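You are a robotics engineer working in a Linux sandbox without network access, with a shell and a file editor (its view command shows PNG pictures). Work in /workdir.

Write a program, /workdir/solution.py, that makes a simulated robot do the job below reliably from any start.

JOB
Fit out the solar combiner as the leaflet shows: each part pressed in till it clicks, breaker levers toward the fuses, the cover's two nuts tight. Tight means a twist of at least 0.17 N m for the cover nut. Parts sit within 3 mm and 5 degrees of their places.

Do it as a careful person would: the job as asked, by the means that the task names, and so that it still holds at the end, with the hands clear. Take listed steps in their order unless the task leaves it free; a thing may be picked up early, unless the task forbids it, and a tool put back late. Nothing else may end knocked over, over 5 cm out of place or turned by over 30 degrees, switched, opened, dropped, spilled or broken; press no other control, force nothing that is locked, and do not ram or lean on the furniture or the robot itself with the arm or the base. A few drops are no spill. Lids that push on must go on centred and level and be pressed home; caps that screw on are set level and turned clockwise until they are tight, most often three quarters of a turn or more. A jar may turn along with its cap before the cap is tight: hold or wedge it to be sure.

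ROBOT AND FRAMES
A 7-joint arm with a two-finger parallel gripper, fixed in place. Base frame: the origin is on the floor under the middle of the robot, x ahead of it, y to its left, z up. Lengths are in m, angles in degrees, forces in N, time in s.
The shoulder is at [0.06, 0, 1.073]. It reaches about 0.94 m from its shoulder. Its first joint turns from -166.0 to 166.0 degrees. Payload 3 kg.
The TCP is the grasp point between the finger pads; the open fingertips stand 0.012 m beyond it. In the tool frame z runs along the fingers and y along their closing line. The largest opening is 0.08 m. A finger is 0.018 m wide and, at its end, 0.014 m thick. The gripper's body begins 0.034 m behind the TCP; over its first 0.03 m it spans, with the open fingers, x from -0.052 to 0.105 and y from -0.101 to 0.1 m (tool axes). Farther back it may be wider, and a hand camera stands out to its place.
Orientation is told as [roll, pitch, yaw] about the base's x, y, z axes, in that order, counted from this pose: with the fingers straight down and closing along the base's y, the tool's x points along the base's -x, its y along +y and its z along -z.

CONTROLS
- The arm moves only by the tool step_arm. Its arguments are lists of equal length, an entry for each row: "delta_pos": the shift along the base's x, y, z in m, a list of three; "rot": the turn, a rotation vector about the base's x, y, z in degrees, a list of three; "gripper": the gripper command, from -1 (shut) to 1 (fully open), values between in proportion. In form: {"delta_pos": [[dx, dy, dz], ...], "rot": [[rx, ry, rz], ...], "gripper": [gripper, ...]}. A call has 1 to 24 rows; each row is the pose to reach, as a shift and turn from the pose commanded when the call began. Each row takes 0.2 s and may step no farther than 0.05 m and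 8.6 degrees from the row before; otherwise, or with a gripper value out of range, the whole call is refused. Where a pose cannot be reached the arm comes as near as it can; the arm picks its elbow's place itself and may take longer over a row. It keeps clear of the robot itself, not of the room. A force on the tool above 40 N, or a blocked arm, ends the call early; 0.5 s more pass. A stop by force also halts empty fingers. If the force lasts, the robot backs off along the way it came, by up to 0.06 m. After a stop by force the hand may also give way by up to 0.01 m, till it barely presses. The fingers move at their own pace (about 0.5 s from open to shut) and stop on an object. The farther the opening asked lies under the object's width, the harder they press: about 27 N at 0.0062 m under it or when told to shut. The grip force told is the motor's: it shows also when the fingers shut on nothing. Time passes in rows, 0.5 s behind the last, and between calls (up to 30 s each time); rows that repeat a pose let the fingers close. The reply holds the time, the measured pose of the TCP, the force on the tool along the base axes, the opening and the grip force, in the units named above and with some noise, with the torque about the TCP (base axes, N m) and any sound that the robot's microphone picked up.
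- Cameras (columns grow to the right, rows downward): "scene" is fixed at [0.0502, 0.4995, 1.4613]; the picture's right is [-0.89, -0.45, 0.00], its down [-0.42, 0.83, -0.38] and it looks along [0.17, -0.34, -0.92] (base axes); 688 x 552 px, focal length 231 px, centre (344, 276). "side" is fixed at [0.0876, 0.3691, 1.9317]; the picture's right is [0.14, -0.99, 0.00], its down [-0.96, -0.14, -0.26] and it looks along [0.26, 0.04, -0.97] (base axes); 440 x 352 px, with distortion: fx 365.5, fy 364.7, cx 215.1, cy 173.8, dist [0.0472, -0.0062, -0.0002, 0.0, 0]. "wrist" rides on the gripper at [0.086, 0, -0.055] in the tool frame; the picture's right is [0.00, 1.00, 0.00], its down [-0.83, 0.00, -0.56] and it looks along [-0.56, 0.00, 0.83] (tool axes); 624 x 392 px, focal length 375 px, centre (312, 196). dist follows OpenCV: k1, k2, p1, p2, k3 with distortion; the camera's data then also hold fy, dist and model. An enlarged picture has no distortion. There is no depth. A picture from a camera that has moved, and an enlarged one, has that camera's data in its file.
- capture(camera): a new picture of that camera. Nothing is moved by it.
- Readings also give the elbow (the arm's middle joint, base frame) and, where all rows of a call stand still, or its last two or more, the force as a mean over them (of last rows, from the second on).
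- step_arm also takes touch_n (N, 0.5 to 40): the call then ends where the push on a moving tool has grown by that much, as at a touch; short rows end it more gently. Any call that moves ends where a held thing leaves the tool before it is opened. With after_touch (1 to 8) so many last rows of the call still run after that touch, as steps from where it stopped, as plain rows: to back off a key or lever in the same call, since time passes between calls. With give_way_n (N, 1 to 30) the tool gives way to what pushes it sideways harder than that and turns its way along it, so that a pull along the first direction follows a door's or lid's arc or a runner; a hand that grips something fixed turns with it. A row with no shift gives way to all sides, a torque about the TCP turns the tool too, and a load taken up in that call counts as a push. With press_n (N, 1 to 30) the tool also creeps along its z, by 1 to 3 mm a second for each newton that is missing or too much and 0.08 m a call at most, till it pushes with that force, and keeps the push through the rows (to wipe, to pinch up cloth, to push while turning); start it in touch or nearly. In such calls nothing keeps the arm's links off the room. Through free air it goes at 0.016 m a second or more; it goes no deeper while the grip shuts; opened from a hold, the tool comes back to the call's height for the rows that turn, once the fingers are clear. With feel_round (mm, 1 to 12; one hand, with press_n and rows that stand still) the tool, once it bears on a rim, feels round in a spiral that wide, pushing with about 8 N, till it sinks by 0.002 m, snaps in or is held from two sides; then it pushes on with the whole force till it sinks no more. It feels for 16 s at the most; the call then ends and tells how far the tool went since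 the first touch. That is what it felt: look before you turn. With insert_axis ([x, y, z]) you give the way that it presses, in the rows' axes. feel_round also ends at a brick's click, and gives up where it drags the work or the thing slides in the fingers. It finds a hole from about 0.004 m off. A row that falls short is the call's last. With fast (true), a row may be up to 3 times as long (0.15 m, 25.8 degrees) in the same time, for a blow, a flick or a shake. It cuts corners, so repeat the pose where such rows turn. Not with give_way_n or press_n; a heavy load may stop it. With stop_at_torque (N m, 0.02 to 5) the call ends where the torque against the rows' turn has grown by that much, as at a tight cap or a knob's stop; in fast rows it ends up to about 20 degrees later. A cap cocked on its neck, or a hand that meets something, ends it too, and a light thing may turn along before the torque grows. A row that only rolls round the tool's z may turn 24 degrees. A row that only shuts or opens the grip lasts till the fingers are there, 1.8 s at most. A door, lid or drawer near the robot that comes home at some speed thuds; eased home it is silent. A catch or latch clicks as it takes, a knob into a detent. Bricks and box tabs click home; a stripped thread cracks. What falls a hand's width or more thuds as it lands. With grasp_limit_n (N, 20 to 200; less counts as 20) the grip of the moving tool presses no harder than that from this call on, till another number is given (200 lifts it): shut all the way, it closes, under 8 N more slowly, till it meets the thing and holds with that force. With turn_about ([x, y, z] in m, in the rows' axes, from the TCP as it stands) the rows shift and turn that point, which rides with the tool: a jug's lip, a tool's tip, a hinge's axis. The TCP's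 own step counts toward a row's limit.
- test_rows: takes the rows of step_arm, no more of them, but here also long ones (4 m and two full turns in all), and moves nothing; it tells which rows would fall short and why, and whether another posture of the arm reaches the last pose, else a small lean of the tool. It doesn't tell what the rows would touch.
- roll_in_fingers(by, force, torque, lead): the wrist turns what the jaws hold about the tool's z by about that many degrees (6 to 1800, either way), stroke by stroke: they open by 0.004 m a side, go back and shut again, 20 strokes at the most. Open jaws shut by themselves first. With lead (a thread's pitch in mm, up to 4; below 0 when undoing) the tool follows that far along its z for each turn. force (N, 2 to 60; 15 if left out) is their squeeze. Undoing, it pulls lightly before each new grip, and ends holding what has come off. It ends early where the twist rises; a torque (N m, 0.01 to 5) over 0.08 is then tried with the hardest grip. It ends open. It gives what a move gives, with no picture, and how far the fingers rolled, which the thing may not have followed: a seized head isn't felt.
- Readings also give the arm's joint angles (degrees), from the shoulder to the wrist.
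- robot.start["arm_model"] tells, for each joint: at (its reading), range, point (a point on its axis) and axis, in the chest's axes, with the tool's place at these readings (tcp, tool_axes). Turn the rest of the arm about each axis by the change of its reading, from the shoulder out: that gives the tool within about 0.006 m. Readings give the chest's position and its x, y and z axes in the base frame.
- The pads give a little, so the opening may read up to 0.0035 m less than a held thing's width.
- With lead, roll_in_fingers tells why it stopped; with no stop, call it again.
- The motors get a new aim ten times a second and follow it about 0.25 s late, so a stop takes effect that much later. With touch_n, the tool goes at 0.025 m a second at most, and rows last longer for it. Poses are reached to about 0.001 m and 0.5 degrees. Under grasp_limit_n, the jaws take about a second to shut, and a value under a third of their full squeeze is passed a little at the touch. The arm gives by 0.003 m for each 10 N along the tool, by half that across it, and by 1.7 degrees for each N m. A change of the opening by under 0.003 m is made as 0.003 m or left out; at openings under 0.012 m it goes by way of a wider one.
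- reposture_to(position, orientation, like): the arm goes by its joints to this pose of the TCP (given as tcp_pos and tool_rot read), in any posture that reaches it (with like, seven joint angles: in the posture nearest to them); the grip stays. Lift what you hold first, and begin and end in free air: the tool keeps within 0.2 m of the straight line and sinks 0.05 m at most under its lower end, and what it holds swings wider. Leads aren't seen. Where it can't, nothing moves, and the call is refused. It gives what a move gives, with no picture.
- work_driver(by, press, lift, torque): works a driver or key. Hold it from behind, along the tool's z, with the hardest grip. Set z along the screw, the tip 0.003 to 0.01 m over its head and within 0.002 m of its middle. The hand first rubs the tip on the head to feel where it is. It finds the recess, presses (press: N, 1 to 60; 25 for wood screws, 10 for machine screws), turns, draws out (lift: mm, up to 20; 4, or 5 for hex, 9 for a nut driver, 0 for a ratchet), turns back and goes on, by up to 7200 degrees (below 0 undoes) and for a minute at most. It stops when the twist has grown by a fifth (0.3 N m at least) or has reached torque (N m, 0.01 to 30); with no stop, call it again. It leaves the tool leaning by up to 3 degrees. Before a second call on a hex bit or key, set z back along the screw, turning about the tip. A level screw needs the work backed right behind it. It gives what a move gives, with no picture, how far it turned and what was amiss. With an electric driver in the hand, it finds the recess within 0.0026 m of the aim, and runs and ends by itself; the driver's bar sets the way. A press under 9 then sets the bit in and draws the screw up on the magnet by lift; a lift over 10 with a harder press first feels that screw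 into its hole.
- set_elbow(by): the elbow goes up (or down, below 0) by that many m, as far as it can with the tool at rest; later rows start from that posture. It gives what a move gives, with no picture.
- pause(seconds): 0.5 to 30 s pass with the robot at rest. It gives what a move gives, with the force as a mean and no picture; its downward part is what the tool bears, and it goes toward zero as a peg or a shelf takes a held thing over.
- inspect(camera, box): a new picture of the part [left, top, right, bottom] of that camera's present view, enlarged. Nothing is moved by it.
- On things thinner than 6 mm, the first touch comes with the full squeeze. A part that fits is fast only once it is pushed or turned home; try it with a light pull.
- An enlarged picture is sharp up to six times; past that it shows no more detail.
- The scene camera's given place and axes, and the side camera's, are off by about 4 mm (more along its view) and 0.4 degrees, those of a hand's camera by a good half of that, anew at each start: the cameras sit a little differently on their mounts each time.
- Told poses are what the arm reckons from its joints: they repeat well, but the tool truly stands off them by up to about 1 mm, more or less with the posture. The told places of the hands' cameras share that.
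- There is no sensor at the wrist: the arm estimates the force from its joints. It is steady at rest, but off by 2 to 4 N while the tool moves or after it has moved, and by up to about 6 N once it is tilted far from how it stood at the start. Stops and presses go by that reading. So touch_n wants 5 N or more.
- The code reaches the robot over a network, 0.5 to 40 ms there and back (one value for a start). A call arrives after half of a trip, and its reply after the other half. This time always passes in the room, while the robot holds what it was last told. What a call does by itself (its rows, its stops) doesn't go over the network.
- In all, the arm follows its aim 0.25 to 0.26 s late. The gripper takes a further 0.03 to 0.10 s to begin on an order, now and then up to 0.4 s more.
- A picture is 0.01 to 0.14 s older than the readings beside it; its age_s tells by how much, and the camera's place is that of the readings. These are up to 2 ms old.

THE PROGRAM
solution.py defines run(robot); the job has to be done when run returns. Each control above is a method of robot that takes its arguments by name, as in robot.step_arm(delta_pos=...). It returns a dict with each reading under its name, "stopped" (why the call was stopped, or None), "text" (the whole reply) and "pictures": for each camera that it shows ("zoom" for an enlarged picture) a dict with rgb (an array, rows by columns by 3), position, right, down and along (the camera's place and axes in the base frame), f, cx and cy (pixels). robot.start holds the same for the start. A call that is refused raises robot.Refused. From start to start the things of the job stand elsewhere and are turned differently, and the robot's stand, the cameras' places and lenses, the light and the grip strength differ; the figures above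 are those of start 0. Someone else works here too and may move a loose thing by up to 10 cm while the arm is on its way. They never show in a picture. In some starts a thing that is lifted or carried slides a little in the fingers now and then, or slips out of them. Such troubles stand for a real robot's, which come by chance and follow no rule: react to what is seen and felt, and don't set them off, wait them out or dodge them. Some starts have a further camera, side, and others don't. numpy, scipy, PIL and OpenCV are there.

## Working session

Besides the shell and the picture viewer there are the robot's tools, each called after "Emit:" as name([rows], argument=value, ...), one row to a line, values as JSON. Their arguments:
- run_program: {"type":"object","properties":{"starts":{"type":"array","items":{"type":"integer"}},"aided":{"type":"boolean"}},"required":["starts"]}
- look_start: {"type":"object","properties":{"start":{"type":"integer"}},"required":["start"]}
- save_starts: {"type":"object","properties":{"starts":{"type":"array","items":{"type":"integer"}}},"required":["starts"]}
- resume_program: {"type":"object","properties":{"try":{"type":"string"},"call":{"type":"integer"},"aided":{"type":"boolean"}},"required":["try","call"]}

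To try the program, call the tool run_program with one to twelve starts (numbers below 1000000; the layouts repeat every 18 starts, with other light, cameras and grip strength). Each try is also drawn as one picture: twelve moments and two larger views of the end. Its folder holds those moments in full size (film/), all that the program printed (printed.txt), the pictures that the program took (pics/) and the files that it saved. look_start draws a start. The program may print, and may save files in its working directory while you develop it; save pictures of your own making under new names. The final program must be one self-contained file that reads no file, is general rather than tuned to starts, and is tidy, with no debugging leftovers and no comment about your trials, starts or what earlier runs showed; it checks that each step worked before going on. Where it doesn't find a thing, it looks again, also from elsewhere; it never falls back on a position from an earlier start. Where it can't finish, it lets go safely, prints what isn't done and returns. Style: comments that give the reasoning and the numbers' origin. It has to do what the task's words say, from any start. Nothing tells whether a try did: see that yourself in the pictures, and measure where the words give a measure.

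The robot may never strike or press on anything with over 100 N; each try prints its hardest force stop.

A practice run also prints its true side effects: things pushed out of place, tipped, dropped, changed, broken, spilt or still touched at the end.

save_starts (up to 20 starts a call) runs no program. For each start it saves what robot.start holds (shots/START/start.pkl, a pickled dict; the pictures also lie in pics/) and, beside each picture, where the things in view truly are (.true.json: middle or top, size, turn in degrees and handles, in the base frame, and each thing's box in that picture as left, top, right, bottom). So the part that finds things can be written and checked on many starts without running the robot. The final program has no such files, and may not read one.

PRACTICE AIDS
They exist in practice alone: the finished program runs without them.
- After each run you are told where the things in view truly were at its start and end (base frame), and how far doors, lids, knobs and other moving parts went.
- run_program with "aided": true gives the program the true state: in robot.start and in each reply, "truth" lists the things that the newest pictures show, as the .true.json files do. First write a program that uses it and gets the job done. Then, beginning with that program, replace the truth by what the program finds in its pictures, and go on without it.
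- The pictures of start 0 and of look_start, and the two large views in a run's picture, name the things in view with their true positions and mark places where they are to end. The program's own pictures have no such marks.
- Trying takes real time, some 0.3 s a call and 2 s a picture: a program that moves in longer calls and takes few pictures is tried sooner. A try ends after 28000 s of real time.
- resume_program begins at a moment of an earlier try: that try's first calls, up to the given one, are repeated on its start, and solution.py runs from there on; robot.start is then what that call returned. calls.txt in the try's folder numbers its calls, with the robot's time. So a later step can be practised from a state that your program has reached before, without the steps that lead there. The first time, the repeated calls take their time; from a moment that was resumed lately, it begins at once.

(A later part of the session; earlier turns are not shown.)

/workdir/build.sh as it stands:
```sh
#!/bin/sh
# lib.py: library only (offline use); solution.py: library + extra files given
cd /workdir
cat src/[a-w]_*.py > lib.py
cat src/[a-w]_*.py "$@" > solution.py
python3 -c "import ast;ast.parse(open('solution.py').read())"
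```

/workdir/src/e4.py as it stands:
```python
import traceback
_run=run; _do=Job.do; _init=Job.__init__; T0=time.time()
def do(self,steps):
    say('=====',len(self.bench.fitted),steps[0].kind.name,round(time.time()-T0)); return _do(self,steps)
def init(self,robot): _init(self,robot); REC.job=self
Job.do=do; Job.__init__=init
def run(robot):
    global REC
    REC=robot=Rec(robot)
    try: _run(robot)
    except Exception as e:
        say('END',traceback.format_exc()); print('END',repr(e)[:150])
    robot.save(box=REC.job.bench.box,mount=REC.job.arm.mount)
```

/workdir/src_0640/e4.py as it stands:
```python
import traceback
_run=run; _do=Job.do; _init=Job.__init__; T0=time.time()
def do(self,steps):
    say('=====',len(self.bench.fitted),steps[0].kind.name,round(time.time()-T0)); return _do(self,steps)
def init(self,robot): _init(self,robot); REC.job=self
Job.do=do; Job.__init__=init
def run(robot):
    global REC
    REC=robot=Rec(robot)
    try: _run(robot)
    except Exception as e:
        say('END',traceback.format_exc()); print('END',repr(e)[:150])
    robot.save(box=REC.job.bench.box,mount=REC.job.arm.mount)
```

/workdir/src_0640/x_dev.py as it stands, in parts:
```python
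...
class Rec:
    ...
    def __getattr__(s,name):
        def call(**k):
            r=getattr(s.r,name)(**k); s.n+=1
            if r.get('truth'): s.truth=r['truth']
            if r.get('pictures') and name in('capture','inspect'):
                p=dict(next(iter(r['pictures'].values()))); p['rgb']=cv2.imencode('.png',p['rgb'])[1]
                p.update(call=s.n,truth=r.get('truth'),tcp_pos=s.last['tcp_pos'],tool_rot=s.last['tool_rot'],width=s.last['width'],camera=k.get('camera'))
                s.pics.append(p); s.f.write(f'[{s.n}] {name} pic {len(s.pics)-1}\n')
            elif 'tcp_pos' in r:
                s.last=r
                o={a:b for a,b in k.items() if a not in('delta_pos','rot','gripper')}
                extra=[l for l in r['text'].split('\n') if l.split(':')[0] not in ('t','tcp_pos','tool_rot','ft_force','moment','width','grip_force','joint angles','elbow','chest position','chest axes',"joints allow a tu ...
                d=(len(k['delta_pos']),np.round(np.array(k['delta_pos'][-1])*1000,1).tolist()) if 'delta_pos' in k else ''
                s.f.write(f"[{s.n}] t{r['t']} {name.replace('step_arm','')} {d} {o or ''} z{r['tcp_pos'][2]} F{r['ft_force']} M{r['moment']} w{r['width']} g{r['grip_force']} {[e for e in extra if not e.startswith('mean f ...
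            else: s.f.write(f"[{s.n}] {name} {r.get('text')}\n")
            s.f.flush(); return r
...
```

```bash
cd /workdir && cat src/i_plan.py
```

```text
# ---------------------------------------------------------------- planning

# Leans of the hand at a pick. Close to the bench, the block beside the fingers allows 55 degrees one way and the
# camera 35 the other way; 40 mm higher up it is 70 and 45. A lean at the pick and the opposite one at the
# set-down make the quarter turn that stands a lying part up.
LEANS = (0, -10, 10, -20, 20, -30, 30, -35, -40, 40, 50, 55, 60, 70)
SET_DOWN_LEANS = (-46, 72)
HOVER = 0.075  # far enough off for the camera to have the part in the middle of its picture
ROOM = 4 * MM  # least clearance of the hand; the fingers' places are known better, and need 1 mm
TRAVEL_ROOM = 0.018  # rows are 0.04 m apart, so nothing fits unnoticed between two of them


class Grasp:
    """grip: the part's pose in the tool frame. before: the same before the closing jaws have turned it square.

    widths: the part's between the pads, when it is square and before that.
    opening: that of the fingers on their way to it. way: the direction, in the tool frame, from which they come.
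    """

    def __init__(self, grip, before, widths, opening, way, cost):
        self.grip, self.before, self.opening, self.way, self.cost = grip, before, opening, way, cost
        self.width, self.across = widths
        self.taken = grip  # the pose that measurements start from, so that their errors do not add up
        self.slid = False

    def tool(self, at):
        return at @ inverse(self.grip)


def lean_of(tool):
    return float(np.degrees(np.arctan2(tool[2, 0], -tool[2, 2])))


def tool_across(point, line):
    """The pose with the pads' middle at a point, closing along a line, and as upright as that allows."""
    down = line * line[2] - UP
    down /= np.linalg.norm(down)
    return pose(point, np.c_[np.cross(line, down), line, down])


def above_bench(tool, tips, others, point):
    """Draws a grasp back until the hand clears the bench and these other shapes.

    A flat thing is thus held above the point aimed at. Returns None unless the pads reach 4 mm past it.
    """
    back = -tool_across(point, tool[:3, 1])[:3, 2]
    while ((point - apply(tool, [(x, 0, FINGERTIP) for x in both(9 * MM)])) @ back).max() > 4 * MM:
        lack = 1.3 * MM - min(lowest(tips, tool), lowest(BODY, tool) - MM, *(gap(tips, tool, *other) for other in others))
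        if lack < 0:
            return tool
        tool = pose(max(lack, 0.1 * MM) * back) @ tool
    return None


class Planner:
    """Chooses grasps, resting places on the way, viewpoints and paths."""

    def __init__(self, chain, bench):
        self.chain, self.bench = chain, bench
        # The robot's own column, which the hand must not lean into.
        self.column = (Shape([round_bar(260, (0, 1250))], solid_edges=False), shift(*chain.shoulder[:2]))
        self.ground = [apply(bench.box, corner)[:2] for corner in BOX.corners]  # points known to be on the bench
        self.barred = []  # poses of the hand at which a grasp or a push has failed

    def obstacles(self, besides=None):
        return self.bench.obstacles(besides) + [self.column]

    def is_barred(self, tool):
        return any(np.less(apart(tool, other), (6 * MM, 13)).all() for other in self.barred)

    def inland(self, points):
        """How far points lie inside the stretch between things that are known to be on the bench."""
        self.ground += [t.middle[:2] for t in self.bench.things if t.sure]
        hull = ConvexHull(self.ground)
        self.ground = list(hull.points[hull.vertices])
        return -(np.asarray(points)[:, :2] @ hull.equations[:, :2].T + hull.equations[:, 2]).max(1)

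    @staticmethod
    def room(tool, opening, obstacles, enough=-1.0):
        """The hand's clearance from these obstacles. Gives up once it is less than `enough`."""
        least = 1.0
        for shape, spare in ((fingers(opening), ROOM - MM), (BODY, 0.0)):
            for other in obstacles:
                least = min(least, gap(shape, tool, *other) + spare)
                if least < enough:
                    return least
        return least

    def strain(self, tool, obstacles):
        """How near the arm is to the ends of its travel (0 to 1); None if it cannot hold this pose."""
        joints = self.chain.solve(tool)
        if joints is None:
            return None
        _, points, _ = self.chain.forward(joints)
        forearm = np.linspace(points[5], points[3], 8)  # a link about 0.06 m in radius
        if forearm[:, 2].min() < TABLE_Z + 0.08 or any(shape.distance(apply(inverse(at), forearm)).min() < 0.068
                                                      for shape, at in obstacles if shape is not self.column[0]):
            return None
        spare = np.minimum(joints - self.chain.low, self.chain.high - joints)
        return float(ramp(spare[4:].min(), 30, 5) + ramp(joints[5], 15, -5) + 2 * ramp(joints[3] - STRAIGHT_ELBOW, 30, 9))

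    def rate(self, tools, width, margins, obstacles):
        """Cost and opening for passing through these poses with the fingers as open as fits; None if none does."""
        for margin in margins:
            opening, room = min(OPEN, width + 2 * margin * MM), 1.0
            for tool in tools:
                room = min(room, self.room(tool, opening, obstacles, ROOM))
                if room < ROOM:
                    break
            else:
                strains = [self.strain(tool, obstacles) for tool in (tools[0], tools[-1])]
                if None in strains:
                    return None
                return max(strains) + ramp(room, 15 * MM, ROOM) + (1 - margin / margins[0]), opening
        return None

    def grasps(self, kind, lying, obstacles, goal, leans=SET_DOWN_LEANS, tight=False):
        """The ten best ways to take a thing, best first.

        Only those count that leave the hand's lean within `leans` once the thing lies like `goal`.
        tight: also those with little room, and with the hand turned from square, as far things may need.
        """
        obstacles = self.bench.near(lying, obstacles, 0.45)
        beneath = [other for other in obstacles if gap(kind.bulk, lying, *other) < 2 * MM]
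        skews = (0, -10, 10, -20, 20, -28, 28)[:(3 if kind.round else 7) if tight else 1]
        asides = (0, -4, 4) if tight and kind.round else (0,)  # mm off its middle, to keep off a wall beside it
        ways = sorted((abs(lean) / 25 + abs(skew) / 7 + abs(aside) / 3 + (0 if kind.round else rank / 4),
                       rank, skew, aside, side, lean) for rank, skew, aside, side, lean in itertools.product(
                          range(len(kind.holds)), skews, asides, both(1), range(-45, 71, 5) if tight else LEANS))
        found = []
        for cost, rank, skew, aside, side, lean in ways:
            line, width, point = kind.holds[rank]
            # What the 18 mm wide pads have to span:
            across = width / np.cos(np.radians(skew)) + 0.018 * abs(np.tan(np.radians(skew)))
            if abs(lying[2, :3] @ line) > 0.7 or across > OPEN - 5 * MM:
                continue
            point, tips = apply(lying, point), fingers(width + 8 * MM)
            at = pose(point) @ turn('z', skew) @ pose(-point) @ lying
            tool = tool_across(point, side * at[:3, :3] @ line) @ shift(aside * MM) @ turn('y', lean) @ shift(z=-PAD_MIDDLE)
            onward = goal @ inverse(at)
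            then = onward @ tool
            if abs(then[2, 1]) > 0.3 or not leans[0] < lean_of(then) < leans[1] or self.chain.too_far(tool):
                continue
            tool = above_bench(tool, tips, beneath + [(kind.bulk, at)], point)
            if tool is not None and lowest(kind.bulk, goal) < MM:  # it is to be laid on the bench again
                then = above_bench(onward @ tool, tips, [], apply(onward, point))
                tool = None if then is None else inverse(onward) @ then
            if (tool is None or gap(BODY, tool, kind.bulk, lying) < ROOM
                    or self.room(tool, across + 5 * MM, obstacles, ROOM) < ROOM
                    or self.is_barred(tool)):
                continue
            for back in (1, 0, 9) if lean else (1,):  # from above, along the fingers, or between the two
                way = tool[2, :3] - back * UP
                way /= np.linalg.norm(way)
                rated = self.rate([tool @ pose(by * way) for by in (0, 0.02, 0.045, HOVER)], across,
                                  (11, 7, 4, 2.5) if tight else (11, 7, 4), obstacles)
                if rated and all(gap(fingers(rated[1]), tool @ pose(by * MM * way), kind.bulk, lying) > 1.9 * MM
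                                 for by in (4, 10, 16, 24)):  # a shoulder of the thing itself may be in the way
                    found.append(Grasp(inverse(tool) @ at, inverse(tool) @ lying, (width, across), rated[1], way,
                                       cost + rated[0]))
                    break
            if len(found) == 16:
                break
        return sorted(found, key=lambda grasp: grasp.cost)[:10]

    def effort(self, thing, more=(), at=None):
        """How awkward a thing is to take, with some more obstacles about or from another pose."""
        at = thing.kind.squared(thing.at if at is None else at)
        for tight in (False, True):
            grasps = self.grasps(thing.kind, at, self.obstacles(thing) + list(more), at, tight=tight)
            if grasps:
                return grasps[0].cost + 2 * tight
        return np.inf

    def putting(self, grasp, goal, obstacles):
        """Cost and opening for letting go of the part at `goal`; None if the hand cannot."""
        tool = grasp.tool(goal)
        if lowest(BODY, tool) < 2 * MM or lowest(fingers(grasp.width), tool) < 0.5 * MM:
            return None
        if self.room(tool, grasp.width, obstacles, ROOM) < ROOM:
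            return None
        rated = self.rate([raised(tool, by) for by in (0, 0.03, 0.07)], grasp.width, (5, 3, 1.6), obstacles)
        return rated and (rated[0] + abs(lean_of(tool)) / 25, rated[1])

    def free_spots(self, kind, near, obstacles, count=10):
        """Places to put a thing down: roomy, in easy reach, and well away from the bench's edge."""
        grid = np.array(list(itertools.product(range(*BENCH_X, 15), range(*BENCH_Y, 15), [5]))) * MM
        spots = apply(self.bench.box, grid)
        spots = spots[self.inland(spots) > 0.02]
        room = np.min([shape.distance(apply(inverse(at), spots)) for shape, at in obstacles], axis=0)
        room -= np.hypot(*np.sort(kind.bulk.high - kind.bulk.low)[1:]) / 2
        reach = np.linalg.norm(spots[:, :2] - self.chain.shoulder[:2], axis=1)
        cost = (4 * ramp(room, 0.09, 0) + 4 * np.linalg.norm(spots - near, axis=1)
                + 3 * ramp(reach, 0.62, 0.80) + 3 * ramp(reach, 0.45, 0.30))
        chosen = []
        for k in np.argsort(cost):
            if room[k] > 5 * MM and all(np.linalg.norm(spots[k] - other) > 0.07 for other in chosen):
                chosen.append(np.r_[spots[k, :2], TABLE_Z])
                if len(chosen) == count:
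                    break
        return chosen

    def lay_down(self, kind, grasp, wish):
        """Where a held part can be put on the bench, as level as may be, and best the same way up as `wish`."""
        obstacles = self.obstacles()
        spots = self.free_spots(kind, wish[:3, 3], obstacles, 4)

        def cost(lean):
            at = tool_pose((0, 0, 0), 0, lean) @ grasp.grip
            level = kind.levelled(at, 0)
            return apart(at, level)[1] / 4 + 3 * (level[2, :3] @ wish[2, :3] < 0.7)

        for lean, spot in itertools.product(sorted(range(-45, 71, 3), key=cost), spots):
            options = []
            for yaw in range(0, 360, 30):
                goal = kind.resting(pose(axes=(tool_pose(spot, yaw, lean) @ grasp.grip)[:3, :3]), spot, 0)
                goal = raised(goal, max(0.0, MM - lowest(fingers(grasp.width), grasp.tool(goal))))
                rated = self.putting(grasp, goal, self.bench.near(goal, obstacles, 0.45))
                options += [(rated[0], goal)] if rated else []
            if options:
                return min(options, key=lambda option: option[0])[1]
        raise Trouble(f'there is no room to put the {kind.name} down')

    def next_move(self, thing, step, avoiding=None):
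        """How to take a thing and where to put it: in its seat if one move can do that, else on the bench,
        standing up or lying, so that the next move or the one after it can.

        avoiding: more obstacles for the later moves. The thing then goes to another place on the bench first.
        Returns the grasp, the goal and whether that is the seat; or None.
        """
        kind, now = thing.kind, self.obstacles(thing)
        later = now + list(avoiding or ())
        seats = [raised(self.bench.box @ seat, step.short) for seat in step.seats]
        start = kind.squared(thing.at)
        spots = self.free_spots(kind, apply(start, kind.shape.middle), later)
        ratings = {}

        def best_move(grasps, goals):
            """The cheapest grasp and goal that go together, as (cost, grasp, goal), or None."""
            best = None
            for grasp, goal in itertools.product(grasps, goals):
                if best and grasp.cost >= best[0]:
                    break
                key = tuple(np.r_[grasp.grip, goal].round(4).flat)
                if key not in ratings:
                    ratings[key] = self.putting(grasp, goal, self.bench.near(goal, now, 0.45))
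                if ratings[key] and (best is None or grasp.cost + ratings[key][0] < best[0]):
                    best = (grasp.cost + ratings[key][0], grasp, goal)
            return best

        def onward(at, stops, tight=False):
            """stops: the way it is to rest at each stop."""
            obstacles = now if at is start else later
            if not stops:
                return best_move(self.grasps(kind, at, obstacles, seats[0], both(step.lean), tight), seats)
            rested = kind.resting(stops[0], (0, 0, TABLE_Z), 0)
            grasps, options, tried = self.grasps(kind, at, obstacles, rested, tight=tight), [], 0
            for spot in spots if grasps else ():
                moves = (best_move(grasps, [kind.resting(stops[0], spot, yaw)]) for yaw in range(0, 360, 20))
                for cost, grasp, goal in sorted(filter(None, moves), key=lambda move: move[0]):
                    remainder, tried = onward(kind.squared(kind.levelled(goal, TABLE_Z)), stops[1:]), tried + 1
                    if remainder:
                        options.append((cost + remainder[0], grasp, goal))
                    if len(options) == (6 if at is start else 1):
                        break
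                if options or tried > 60:
                    break
            return min(options, key=lambda move: move[0], default=None)

        same = pose(axes=kind.levelled(start, 0)[:3, :3])
        routes = [(), (same,)][avoiding is not None:]
        if kind.name == 'comb bar':  # it cannot stand on its pins
            routes += [(ON_BACK,)]
        elif kind.round and same[2, 2] < 0.9:  # too low for a full quarter turn; it tips the last 15 degrees by itself
            routes = [(turn('x', -15),), (same, turn('x', -15))]
            if same[2, 2] < -0.9:
                routes = [(turn('x', -105) @ turn('z', spin), turn('x', -15)) for spin in range(0, 180, 30)]
        elif same[2, 2] < -0.9:
            routes = [(rest, UPRIGHT) for rest in (ON_LEFT, ON_RIGHT, ON_BACK)]
        elif same[2, 2] < 0.9:
            routes = [(UPRIGHT,), (same, UPRIGHT)]
        for tight, stops in itertools.product((False, True), routes):
            move = onward(start, stops, tight)
            if move:
                return move[1], move[2], not stops
        return None

    def pusher(self, thing, point, way, obstacles):
        """How shut fingers can move a point of a thing along `way`: from behind, or bearing on it from above.

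        Returns the cost, their pose at the beginning and whether they bear on it; or None.
        """
        bulk, along, tips = thing.kind.bulk, way / np.linalg.norm(way), fingers(0)
        aside = np.cross(UP, along)
        aside *= np.ptp(bulk.corners @ (aside @ thing.at[:3, :3])) / 5
        ways = sorted((2 * on_top + abs(lean) / 25 + spin % 90 / 45 + abs(off) / 2, on_top, off, spin, lean)
                      for on_top, off, spin, lean in itertools.product((0, 1), (0, -1, 1), range(0, 360, 45), (0, -20, 20, -35, 35, 50)))
        for cost, on_top, off, spin, lean in ways:
            tool = tool_pose((0, 0, 0), heading(way) + spin, lean)
            tip = apply(tool, (-9 * MM * np.sign(lean), 0, FINGERTIP))
            tool = pose(point + off * aside - tip) @ tool
            while (clear := gap(tips, tool, bulk, thing.at)) < 2 * MM:
                tool = pose((2.5 * MM - clear) * (UP if on_top else -along)) @ tool
            stroke = [raised(tool, 0.04)] + [pose(share * way) @ tool for share in np.linspace(0, 1, 4)]
            if (all(self.room(p, 0, obstacles, ROOM) >= ROOM for p in stroke) and gap(BODY, tool, bulk, thing.at) > 8 * MM
                    and lowest(BODY, tool) > ROOM and not self.is_barred(tool) and self.strain(tool, obstacles) is not None
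                    and self.strain(stroke[-1], obstacles) is not None):
                return cost, tool, bool(on_top)
        return None

    def shove(self, thing):
        """A push after which a hemmed-in thing should be easier to take.

        Pushed in its middle it slides, pushed at one end it swings round the other. Returns the hand's first pose,
        whether it bears on the thing, the hand's shift, and the thing as it is expected then; or None.
        """
        kind, middle = thing.kind, thing.middle
        obstacles = self.bench.near(thing.at, self.obstacles(thing), 0.45)
        length = max((thing.at[:3, :3] * (kind.shape.high - kind.shape.low)).T, key=lambda side: np.hypot(*side[:2]))
        pushes = [(middle, middle, by * (self.bench.box @ turn('z', angle))[:3, 0], 0)
                  for by in (0.02, 0.05, 0.09) for angle in range(0, 360, 30)]
        pushes += [(middle + end * length, middle - end * length, np.zeros(3), angle)
                   for end in both(0.35) for angle in (-80, -50, 50, 80) if not kind.round]
        # A funnel above the thing, which the hand needs to be free.
        funnel = [apply(turn('z', angle), (out, 0, up)) for out, up in ((0.03, 0.01), (0.04, 0.04), (0.08, 0.06))
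                  for angle in range(0, 360, 30)]

        def overlap(at):  # raised a little, since it may ride over low ribs
            return -min(0, *(gap(kind.bulk, raised(at, 4 * MM), *other) for other in obstacles))

        likely = []
        for point, pivot, slide, angle in pushes:
            moves = [pose(pivot + share * slide) @ turn('z', share * angle) @ pose(-pivot) for share in (0.25, 0.5, 0.75, 1)]
            then, way = Thing(kind, moves[-1] @ thing.at, thing.score), apply(moves[-1], point) - point
            jam = max(overlap(move @ thing.at) for move in moves) - overlap(thing.at)
            was, will = self.inland([middle, then.middle])
            free = np.min([shape.distance(apply(inverse(at), then.middle + funnel)) for shape, at in obstacles], axis=0)
            if jam < 0.016 and will > min(was - 0.02, 0.02):
                likely.append((400 * jam + 20 * np.linalg.norm(way) - 4 * ramp(free, 0, 0.02).mean(), point, way, then))
        options = []
        for cost, point, way, then in sorted(likely, key=lambda option: option[0])[:20]:
            push = self.pusher(thing, point, way, obstacles)
            if push:
                options.append((cost + push[0] / 2 + min(self.effort(thing, at=then.at), 10), *push[1:], way, then))
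        return min(options, key=lambda option: option[0])[1:] if options else None

    def viewpoint(self, target, distance, prefer):
        """A pose within reach from which the camera sees `target` from well above. prefer: rates the camera's place."""
        bearing, obstacles, options = heading(target - self.chain.shoulder), self.obstacles(), []
        for lean, swing in itertools.product((24, 12, 0, -12, -24), range(-90, 181, 30)):
            tool = Arm.viewpoint(target, bearing + swing, distance, lean)
            cost = abs(lean - 18) / 30 + abs(swing) / 150 - prefer((tool @ CAMERA)[:3, 3])
            options.append((cost, tool))
        for _, tool in sorted(options, key=lambda option: option[0]):
            if self.room(tool, OPEN, obstacles) > 0.02 and self.strain(tool, obstacles) is not None:
                return tool
        return None

    def path(self, start, goal, opening, load=None, via=None):
        """A swing round the shoulder that rises over what is in the way. load: (shape, grip). via: a pose on the way.

        A load is carried no higher than need be. The empty hand keeps above the tallest loose thing,
        since it is also used to look for things whose places are not known.
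        """
        obstacles = self.obstacles()
        floor = 0.01 if load or np.linalg.norm((start - goal)[:2, 3]) < 0.06 else 0.09

        def free_height(tool):
            while tool[2, 3] < TABLE_Z + 0.42:
                shapes = [(BODY, tool), (fingers(opening), tool)] + ([(load[0], tool @ load[1])] if load else [])
                room = min(min(lowest(*own) - floor, *(gap(*own, *other) for other in obstacles)) for own in shapes)
                if room > TRAVEL_ROOM:
                    break
                tool = raised(tool, max(TRAVEL_ROOM - room, 6 * MM))
            return tool[2, 3]

        direct = self.chain.arc(start, goal)
        middle = direct[len(direct) // 2]
        out = shift(*self.chain.shoulder[:2], middle[2, 3]) @ turn('z', self.chain.bearing(middle))
        # Where the arm cannot follow the direct way, it goes by way of an upright hand in easy reach.
        vias = [tool_pose((out @ shift(reach))[:3, 3], tool_yaw(middle)) for reach in (0.65, 0.55)]
        for stop in ([] if via is None else [via]) + [None] + vias:
            swing = [start] + (direct if stop is None else self.chain.arc(start, stop) + self.chain.arc(stop, goal))
            heights = np.pad([free_height(p) for p in swing], 1, mode='edge')
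            heights = np.max([heights[:-2], heights[1:-1], heights[2:]], axis=0)
            heights = np.minimum(np.maximum.accumulate(heights), np.maximum.accumulate(heights[::-1])[::-1])
            corners = [start] + [at_height(p, z) for p, z in zip(swing, heights)] + [goal]
            if all(self.chain.solve(p, spare=2.0) is not None for p in corners[2:-2:2]):
                break
        return [p for a, b in zip(corners, corners[1:]) if not np.allclose(a, b, atol=1e-4)
                for p in Arm.line(a, b, 0.045, 8)] + [goal]
```

```bash
cd /workdir && cat src/g_arm.py src/h_bench.py
```

```text
# ---------------------------------------------------------------- the arm

OPEN = 0.080
CAMERA = pose((0.086, 0, -0.055), np.array([[0, 1, 0], [-0.8267, 0, -0.5627], [-0.5627, 0, 0.8267]]).T)
WRIST_SIZE = np.array([624.0, 392.0])
WRIST_FOCUS = 375.0


PAD_MIDDLE, FINGERTIP = 3 * MM, 12 * MM  # beyond the TCP


@functools.lru_cache(None)
def _fingers(opening_mm):
    solids = []
    for side in both(1):
        def span(a, b):
            return sorted((side * (opening_mm / 2 + a), side * (opening_mm / 2 + b)))
        solids += [block(both(9), span(0, 14.5), (-6, 12)),  # pad, slanting shank and root
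                   joined(block(both(9.5), span(7, 15), (-6, -5)), block(both(10.5), span(16, 26), (-24, -23))),
                   block(both(10.5), span(10, 26), (-35, -23))]
    return Shape(solids, solid_edges=False)


def fingers(opening):
    return _fingers(round(opening / MM))


# The rest of the hand in the tool frame: palm, housing, a block on one side, the camera and its bracket, the wrist.
BODY = Shape([block(both(19), both(101), (-64, -34)), block(both(32), both(104), (-104, -60)),
              block((-52, -19), both(16), (-81, -45)), block((72, 105), both(14), (-85, -48)),
              block((19, 72), both(14), (-85, -55)), block(both(35), (-80, 103), (-140, -104)),
              round_bar(96, (-270, -104))], solid_edges=False)


class Arm:
    """Moves, grips and pictures, in terms of poses."""

    def __init__(self, robot):
        self.robot, self.chain = robot, Chain(robot.start)
        self.opening, self.mount, self.grey = OPEN, np.eye(4), None
        self.clicked, self.holding = False, False
        self.note(robot.start)

    def listen(self, reply):
        self.clicked |= bool(re.search('heard:.*(snap|click)', reply.get('text', '')))

    def note(self, reply):
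        axes = Rotation.from_euler('xyz', reply['tool_rot'], degrees=True).as_matrix()
        self.pose = self.commanded = pose(reply['tcp_pos'], axes) @ FINGERS_DOWN
        self.width, self.joints = reply['width'], np.array(reply['joint angles'])
        self.listen(reply)
        if self.holding and (self.width < 3 * MM or 'left the tool' in (reply['stopped'] or '')):
            self.holding = False
            raise Trouble('the part slipped out of the fingers')
        return reply

    def follow(self, poses, **options):
        """Runs rows through these poses. Returns whether a stop that the options ask for ended them.

        Rows count from the pose last commanded. Taking the measured pose for it also takes out
        the arm's standing error; only where the hand presses on something do the two differ by more.
        """
        while poses:
            rows = poses[:20]  # these turn by less than half a turn
            try:
                reply = self.note(self.robot.step_arm(
                    delta_pos=[(p[:3, 3] - self.commanded[:3, 3]).tolist() for p in rows],
                    rot=[turn_between(self.commanded, p).tolist() for p in rows],
                    gripper=[2 * self.opening / OPEN - 1] * len(rows), **options))
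            except self.robot.Refused as refusal:
                raise Trouble(f'a move was refused: {refusal}') from None
            if reply['stopped'] and not options:
                raise Trouble(reply['stopped'])
            if reply['stopped'] or 'press_n' in options:
                return bool(reply['stopped'])
            short = re.search(r'out of reach\D*(\d+)', reply['text'])
            done = int(short[1]) if short else len(rows)
            distance, angle = apart(self.pose, rows[done - 1])
            if not short and 2 * MM < distance < 0.02:
                self.commanded = pose(rows[-1][:3, 3], self.pose[:3, :3])
            poses = poses[done:]
            if short and poses and distance < 0.015 and angle < 4:  # it only grazes the end of its reach on the way
                self.raise_elbow()
                poses = self.line(self.pose, poses[0]) + poses[1:]
            elif not options and (distance > 8 * MM or angle > 2):
                raise Trouble(f'the hand stopped {distance / MM:.0f} mm and {angle:.0f} degrees short')
        return False

    @staticmethod
    def line(start, goal, step=0.04, turn_step=7.0):
        distance, angle = apart(start, goal)
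        count = max(1, int(np.ceil(max(distance / step, angle / turn_step))))
        v = np.radians(turn_between(start, goal))
        return [pose(start[:3, 3] + (goal[:3, 3] - start[:3, 3]) * k / count,
                     Rotation.from_rotvec(v * k / count).as_matrix() @ start[:3, :3]) for k in range(1, count + 1)]

    def move(self, goal, step=0.04, turn_step=7.0, **options):
        """A straight move, `step` m in each 0.2 s."""
        return self.follow(self.line(self.pose, goal, step, turn_step), **options)

    def settle(self, goal):
        """Moves to a pose and takes out what is left of the error; the joints alone reach it to about 1 mm."""
        for _ in range(4):
            self.move(goal, 0.01)
            distance, angle = apart(self.pose, goal)
            if distance < 0.35 * MM and angle < 0.3:
                break

    def rise(self, by):
        """Moves straight up, or as near to that as the arm's reach allows."""
        goal = raised(self.pose, by)
        inward = (self.chain.shoulder - goal[:3, 3]) * (1, 1, 0)
        goals = [pose(share * inward) @ goal for share in np.linspace(0, 0.1, 11)]
        self.move(next((p for p in goals if self.chain.solve(p, spare=2.0) is not None), goal), 0.015)

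    def raise_elbow(self):
        """Left to itself the elbow drifts sideways, which shortens the reach and lowers the forearm."""
        _, points, _ = self.chain.forward(self.joints)
        elbow, wrist = points[[3, 5], :2] - self.chain.shoulder[:2]
        if abs(np.linalg.det([elbow, wrist])) > 0.09 * np.linalg.norm(wrist):
            self.note(self.robot.set_elbow(by=0.15))

    def reposture(self, goal):
        """Goes to a pose in free air by the joints, into the posture that the plans count on."""
        orientation = Rotation.from_matrix((goal @ FINGERS_DOWN)[:3, :3]).as_euler('xyz', degrees=True)
        try:
            self.note(self.robot.reposture_to(position=goal[:3, 3].tolist(), orientation=orientation.tolist(),
                                              like=self.chain.solve(goal).tolist()))
        except self.robot.Refused as refusal:
            raise Trouble(f'a change of posture was refused: {refusal}') from None

    def set_opening(self, width):
        if apart(self.pose, self.commanded)[0] > 2 * MM:  # ease off first, or the freed hand would spring forward
            self.follow([self.pose] * 2)
        self.opening, self.holding = float(np.clip(width, 0, OPEN)), False
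        try:
            self.follow([self.pose])
        except Trouble:  # one finger may meet the thing before the other, hard enough for a stop
            self.follow([self.pose])

    def picture(self, points=None, margin=0.01):
        """A hand-camera picture; with points, enlarged to just take them in."""
        zoom = None
        if points is not None:
            local = apply(inverse(self.pose @ CAMERA @ self.mount), points)
            pixels = local[:, :2] / np.maximum(local[:, 2:], 0.02) * WRIST_FOCUS + WRIST_SIZE / 2
            edge = margin * WRIST_FOCUS / max(local[:, 2].mean(), 0.02)
            low, high = np.clip(pixels.min(0) - edge, 0, WRIST_SIZE), np.clip(pixels.max(0) + edge, 0, WRIST_SIZE)
            share = max(((high - low) / WRIST_SIZE).max(), 1 / 5)
            if share < 0.85:
                low = np.clip((low + high - share * WRIST_SIZE) / 2, 0, (1 - share) * WRIST_SIZE)
                zoom = np.r_[low, np.minimum(low + share * WRIST_SIZE, WRIST_SIZE)].tolist()
        reply = self.robot.inspect(camera='wrist', box=zoom) if zoom else self.robot.capture(camera='wrist')
        self.listen(reply)
        return Picture(next(iter(reply['pictures'].values())), self.mount, self.grey, [(fingers(self.width), self.pose)])

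    @staticmethod
    def viewpoint(target, yaw, distance, lean):
        """The tool pose from which the camera has `target` in the middle of its picture."""
        camera = tool_pose((0, 0, 0), yaw, lean) @ CAMERA
        return tool_pose(np.asarray(target) - camera[:3, 3] - distance * camera[:3, 2], yaw, lean)


# ---------------------------------------------------------------- what is where

# The bench in the box's frame (mm), a little generously; a wall stands past its right end and its rear.
BENCH_X, BENCH_Y = both(610), (-280, 450)
WALLS = Shape([block((620, 700), both(900), (0, 900)), block(both(900), (450, 530), (0, 900))], solid_edges=False)
GONE, LIKELY, CLEAR, SURE = 0.15, 0.35, 0.54, 0.62  # true things mostly score 0.55 to 0.8, shadows and wrong kinds less
CONFIRMED = 0.45  # the score that a part needs in a close picture before it is taken
WHOLE = 0.85  # the share of its edges from which on a thing counts as fully in view


class Thing:
    """A loose thing. `score` tells how well the pictures bore it out."""

    def __init__(self, kind, at, score):
        self.kind, self.at, self.score = kind, at, score
        self.top_known = 'plug' not in kind.name  # a plug's outline is the same either way up
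        self.placed = False  # whether the robot put it there
        self.propped = False  # whether it was found to lie on something other than the bench or the board
        self.view = None  # the last close picture of it
        self.trusted = False  # whether it has ever shown clearly; deep shade may hide it later

    @property
    def sure(self):
        return self.score > (CONFIRMED if self.placed or self.propped else SURE)

    @property
    def middle(self):
        return apply(self.at, self.kind.shape.middle)


class Bench:
    """The box, the leaflet, the loose things and the parts already fitted."""

    def __init__(self, box):
        self.box, self.leaflet = box, None
        self.things, self.fitted = [], []

    def is_loose(self, kind):
        return not kind.holds or any(step.kind is kind for step in STEPS[len(self.fitted):])

    def fixtures(self):
        return [(BOX, self.box)] + ([(LEAFLET, self.leaflet)] if self.leaflet is not None else [])

    def obstacles(self, besides=None):
        others = [(t.kind.bulk, t.at) for t in self.things + self.fitted if t is not besides]
        return self.fixtures() + [(WALLS, self.box)] + others

    def blockers(self, besides=None):
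        """What may hide something. The board is too low for that, and the fuses lie on it."""
        return self.fixtures() + [(t.kind.shape, t.at) for t in self.things + self.fitted
                                  if t is not besides and t.kind.name != 'fuse board']

    def near(self, at, shapes, within=0.2):
        return [(shape, where) for shape, where in shapes
                if np.linalg.norm(apply(where, shape.middle) - at[:3, 3]) < shape.radius + within]

    def in_box(self, point):
        return (np.abs(apply(inverse(self.box), point)[:2]) < np.array([126, 103]) * MM).all()

    def floor_at(self, point, kind):
        """The height of what a thing would lie on there, or None off the bench and in the box."""
        x, y, _ = apply(inverse(self.box), point) / MM
        if self.in_box(point) or not (BENCH_X[0] < x < BENCH_X[1] and BENCH_Y[0] < y < BENCH_Y[1]):
            return None
        for thing in self.things:
            local = apply(inverse(thing.at), point)
            if thing.kind.name == 'fuse board' and kind.shape.radius < 0.05 and (np.abs(local[:2]) < thing.kind.shape.high[:2]).all():
                return TABLE_Z + BOARD_TOP * MM
        return TABLE_Z

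    def measure(self, kind, at, pictures, besides=None, reach=3.0, freedom=ON_BENCH, least=0.55):
        """Fits a thing in the pictures that show most of it. Returns its pose and score, or None if none shows `least`."""
        blockers = self.near(at, self.blockers(besides))
        shares = [p.share_seen(kind.shape, at, blockers) for p in pictures]
        if max(shares) < (WHOLE if kind.name == 'fuse board' else least):  # its ribs look like its ends
            return None
        pictures = [p for p, share in zip(pictures, shares) if share >= min(least, 0.55)]
        found, quality = fit(kind.shape, at, pictures, freedom, reach, blockers=blockers)
        at = kind.unspun(found, at)
        colour = max(float(p.colour_match(kind.shape, at, blockers=blockers)[0]) for p in pictures)
        # Print and glare take up some of every colour. A part of an outline is easier to match than the whole.
        return at, quality * min(1.0, colour / 0.65) * min(1.0, max(shares) + 1 - WHOLE)

    def remeasure(self, thing, pictures, least=0.55):
        kind = thing.kind
        at = thing.at if thing.propped else kind.levelled(thing.at, self.floor_at(thing.middle, kind) or TABLE_Z)
        return self.measure(kind, at, pictures, thing, least=least)

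    def lies_otherwise(self, thing, picture):
        """Checks from two sides that a thing lies as high, as level and as upright as was thought. If not, corrects that."""
        kind, pictures, sight = thing.kind, [thing.view, picture], thing.view.eye - thing.middle
        usual = self.remeasure(thing, pictures)
        if usual is None or usual[1] > 0.7:
            return False
        starts = [pose(sight / sight[2] * up * MM) @ thing.at for up in (-8, 0, 8, 16)]
        finds = []
        for at, score in filter(None, [self.measure(kind, at, pictures, thing, 3.0, TUMBLED) for at in starts]):
            if lowest(kind.shape, at) > -3 * MM and np.abs(apply(at - usual[0], kind.shape.corners)[:, 2]).max() > 3 * MM:
                finds += [(at, score)] * int(score > usual[1] + 0.1)
        if kind.round and abs(thing.at[2, 2]) > 0.9:  # from above, a nut looks much the same either way up
            floor, over = TABLE_Z + lowest(kind.shape, usual[0]), UPSIDE_DOWN if thing.at[2, 2] > 0 else UPRIGHT
            starts = [kind.resting(over, (*apply(at, kind.shape.middle)[:2], floor), 0) for at in starts[:3]]
            finds += filter(None, [self.measure(kind, at, pictures, thing) for at in starts])
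        at, score = max(finds, key=lambda found: found[1], default=usual)
        say('two views', round(usual[1], 2), round(score, 2))  # dev
        if score <= max(CONFIRMED, usual[1]):
            return False
        thing.at, thing.score, thing.propped = at, score, True
        return True

    def explain(self, sign, picture, pixel, pictures):
        """The thing that best explains a patch of colour, or None. Each kind's usual way of lying is tried first."""
        kinds = [kind for kind in KINDS.values() if kind.sign == sign and self.is_loose(kind)]
        ways = [(k, kind, *rest) for kind in kinds for k, rest in enumerate(kind.rests)]
        best = None
        for _, kind, rest, period in sorted(ways, key=lambda way: way[0]):
            sign_z = apply(kind.resting(rest, (0, 0, 0), 0), kind.sign_at)[2]
            floor = self.floor_at(picture.point_at(pixel, TABLE_Z + sign_z), kind)
            if floor is None:
                continue
            spot = picture.point_at(pixel, floor + sign_z)
            step = min(12.0, np.degrees(5 * MM / kind.shape.radius))  # the ends are then 2.5 mm off at most
            poses = [kind.resting(rest, (0, 0, 0), yaw) for yaw in np.arange(0, period or 1, step)]
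            poses = [pose(spot - apply(at, kind.sign_at)) @ at for at in poses]
            for at in picture.likeliest(kind.shape, poses, np.clip(sign[1], 12 * MM, 30 * MM), sign[0]):
                found = self.measure(kind, at, pictures, reach=2.0)
                if found and (best is None or found[1] > best.score):
                    best = Thing(kind, *found)
            if best and best.score > SURE:
                break
        return best

    def search(self, sign, picture, pictures):
        """Explains one picture's patches of a colour. Doubtful finds from other pictures are tried afresh."""
        known = [t for t in self.things if t.sure and (t.kind.sign == sign or t.kind.name != 'fuse board')]
        known = self.fixtures() + [(t.kind.shape, t.at) for t in known + self.fitted]
        tried, pixels = [], picture.patches(*sign, known)
        while len(tried) < 20:
            pixels = [p for p in pixels if all(np.abs(p - other).max() > 4 for other in tried)]
            if not pixels:
                break
            tried.append(pixels[0])
            thing = self.explain(sign, picture, pixels[0], pictures)
            if thing and thing.score > LIKELY:
                self.add(thing)
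                known.append((thing.kind.shape, thing.at))
                pixels = picture.patches(*sign, known)  # the rest of the patch may be a neighbour of the same colour

    def blobs(self, kind, pictures, place):
        """Points near a place at which all these views show a kind's colour, where nothing known has it."""
        across, up = np.arange(-0.15, 0.15, 0.004), TABLE_Z + np.arange(0.004, 0.16, 0.004)
        grid = np.stack(np.meshgrid(place[0] + across, place[1] + across, up), -1).reshape(len(across), -1, 3)
        inside = self.fixtures() + [(t.kind.shape, t.at) for t in self.fitted]
        loose = [(t.kind.shape, t.at) for t in self.things if t.sure and t.kind.name != 'fuse board']
        votes = 0
        for p in pictures:
            _, height, _ = p.spread_out(*kind.glint, p.outside(inside, kind.glint[0]) * p.outside(loose))
            pixels = p.project(grid)
            votes = votes + np.sqrt(p.sample(pixels, height).clip(0) / 2) * p.shows(pixels) / len(pictures)
        grid, votes, found = grid.reshape(-1, 3), votes.ravel(), []
        for thing in self.fitted:
            if thing.kind.bulk is not thing.kind.shape:  # nothing falls through the clear cover
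                votes = votes * (thing.kind.bulk.distance(apply(inverse(thing.at), grid)) > 0)
        while votes.max() > 0.3 and len(found) < 5:
            found.append(grid[votes.argmax()])
            votes = votes * (np.linalg.norm((grid - found[-1]) * (1, 1, 0.4), axis=1) > 0.012 + kind.glint[1])
        return found

    def hunt(self, kind, pictures, spots):
        """Searches views from several sides for a thing that lies in any way on anything, its colour at one of these spots."""
        step = min(12.0, np.degrees(6 * MM / kind.shape.radius))
        taken = self.fixtures() + [(t.kind.shape, t.at) for t in self.fitted + self.things if t.sure]
        best = None
        for tilts, spot in itertools.product(kind.tumbles(), spots):
            blockers = self.near(pose(spot), self.blockers())
            around = spot + np.array(list(itertools.product(both(6 * MM), both(6 * MM), [5 * MM])))
            picture = max(pictures, key=lambda p: p.unblocked(around, blockers).mean() + p.scale(spot) * 1e-5)
            for tilt, period in tilts:
                poses = [pose(spot) @ turn('z', yaw) @ tilt @ pose(-kind.glint_at) for yaw in np.arange(0, period or 1, step)]
                for at in picture.likeliest(kind.shape, poses, 12 * MM, kind.sign[0])[:2]:
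                    found = self.measure(kind, at, pictures, reach=4.5, freedom=TUMBLED)
                    thing = found and Thing(kind, *found)
                    if thing and (best is None or thing.score > best.score) and thing.middle[2] > TABLE_Z + 3 * MM and all(
                            shape.distance(apply(inverse(where), [thing.middle])) > 3 * MM for shape, where in taken):
                        best = thing
            if best and best.score > SURE - 0.04:  # parts of it are mostly hidden or in deep shade
                break
        return best

    def lacking(self, kind):
        """How many more parts of a kind there have to be than have been fitted or have shown clearly."""
        return ([step.kind for step in STEPS[len(self.fitted):]].count(kind)
                - sum(t.kind is kind and t.score > CLEAR for t in self.things))

    def update(self, pictures):
        """Colour by colour: checks the known things against whole pictures, then looks for what else they show."""
        for sign in dict.fromkeys(kind.sign for kind in KINDS.values() if self.is_loose(kind)):
            doubtful = []
            for thing in [t for t in self.things if t.kind.sign == sign]:
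                found = self.remeasure(thing, pictures, WHOLE)
                if found:
                    thing.trusted |= thing.score > CLEAR
                    thing.at, thing.score = found[0] if found[1] > CONFIRMED else thing.at, found[1]
                    if not thing.sure:  # it may have been moved, or be something else
                        self.things.remove(thing)
                        doubtful.append(thing)
            for picture in pictures:
                self.search(sign, picture, pictures)
            for thing in doubtful:
                if thing.score > (GONE if thing.trusted else LIKELY):
                    self.add(thing)
        # Where all parts of a kind are accounted for, a faint further one is a shadow.
        self.things = [t for t in self.things if t.score > CONFIRMED or not t.kind.holds or self.lacking(t.kind) > 0]

    def add(self, thing):
        """Takes a new find in, unless its place is taken. Dark finds are often shadows, so they give way to all."""
        def overlaps(shape, at):
            return gap(thing.kind.bulk, thing.at, shape, at) < -5 * MM

        there = [t for t in self.things if overlaps(t.kind.bulk, t.at)]
        rivals = [t for t in there if t.kind.sign == thing.kind.sign]
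        if thing.kind.sign[0] == 'dark' and there != rivals or any(overlaps(*f) for f in self.fixtures()):
            return
        if all(t.score < thing.score for t in rivals):
            self.things = [t for t in self.things if t not in rivals] + [thing]
```

```bash
cd /workdir && sed -i "s/p\['rgb'\]=cv2.imencode('.png',p\['rgb'\])\[1\]/p['rgb']=cv2.imencode('.jpg',p['rgb'],[cv2.IMWRITE_JPEG_QUALITY,96,cv2.IMWRITE_JPEG_SAMPLING_FACTOR,cv2.IMWRITE_JPEG_SAMPLING_FACTOR_444])[1]/" src/x_dev.py && python3 -c "
import cv2; print(cv2.__version__, cv2.IMWRITE_JPEG_SAMPLING_FACTOR_444)" && grep -n imencode src/x_dev.py | cut -c1-220 && ./build.sh src/x_dev.py src/e4.py && cat ts.sh && df -h /workdir | tail -1 && du -sh runs
```

```text
4.12.0 1118481
13:                p=dict(next(iter(r['pictures'].values()))); p['rgb']=cv2.imencode('.jpg',p['rgb'],[cv2.IMWRITE_JPEG_QUALITY,96,cv2.IMWRITE_JPEG_SAMPLING_FACTOR,cv2.IMWRITE_JPEG_SAMPLING_FACTOR_444])[1]
#!/bin/sh
# ts.sh RUN... : only the unusual lines
for r in "$@"; do echo "--- $r $(tail -1 runs/$r/printed.txt | cut -c1-100)"
sh tr.sh $r ${W:-170} | sed "s/'stops so far: [0-9]*,the hardest at [0-9]* N',\?//" | grep -vE "^box|^hover|^grip [0-9. ]+ \[|^examined|^top|^left|^down.*True|touch_n': (6|7|15|26)|heard: snap|^move [a-z ]* -?[01] -?[01] [0-9]* True" | awk '/^=====/{h=$0;next} {if(h){printf "%s: ",substr(h,7);h=""} print}' | grep -vE "^[0-9]+ (red|green) plug [0-9]+: move|^move (red|green) plug|^[0-9 a-z]*:? ?move comb|comb bar [0-9]+: move|PUSHED [-0-9.]* True"
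done
/dev/vda        252G  8.1G   74G  10% /
6.3G	runs
```

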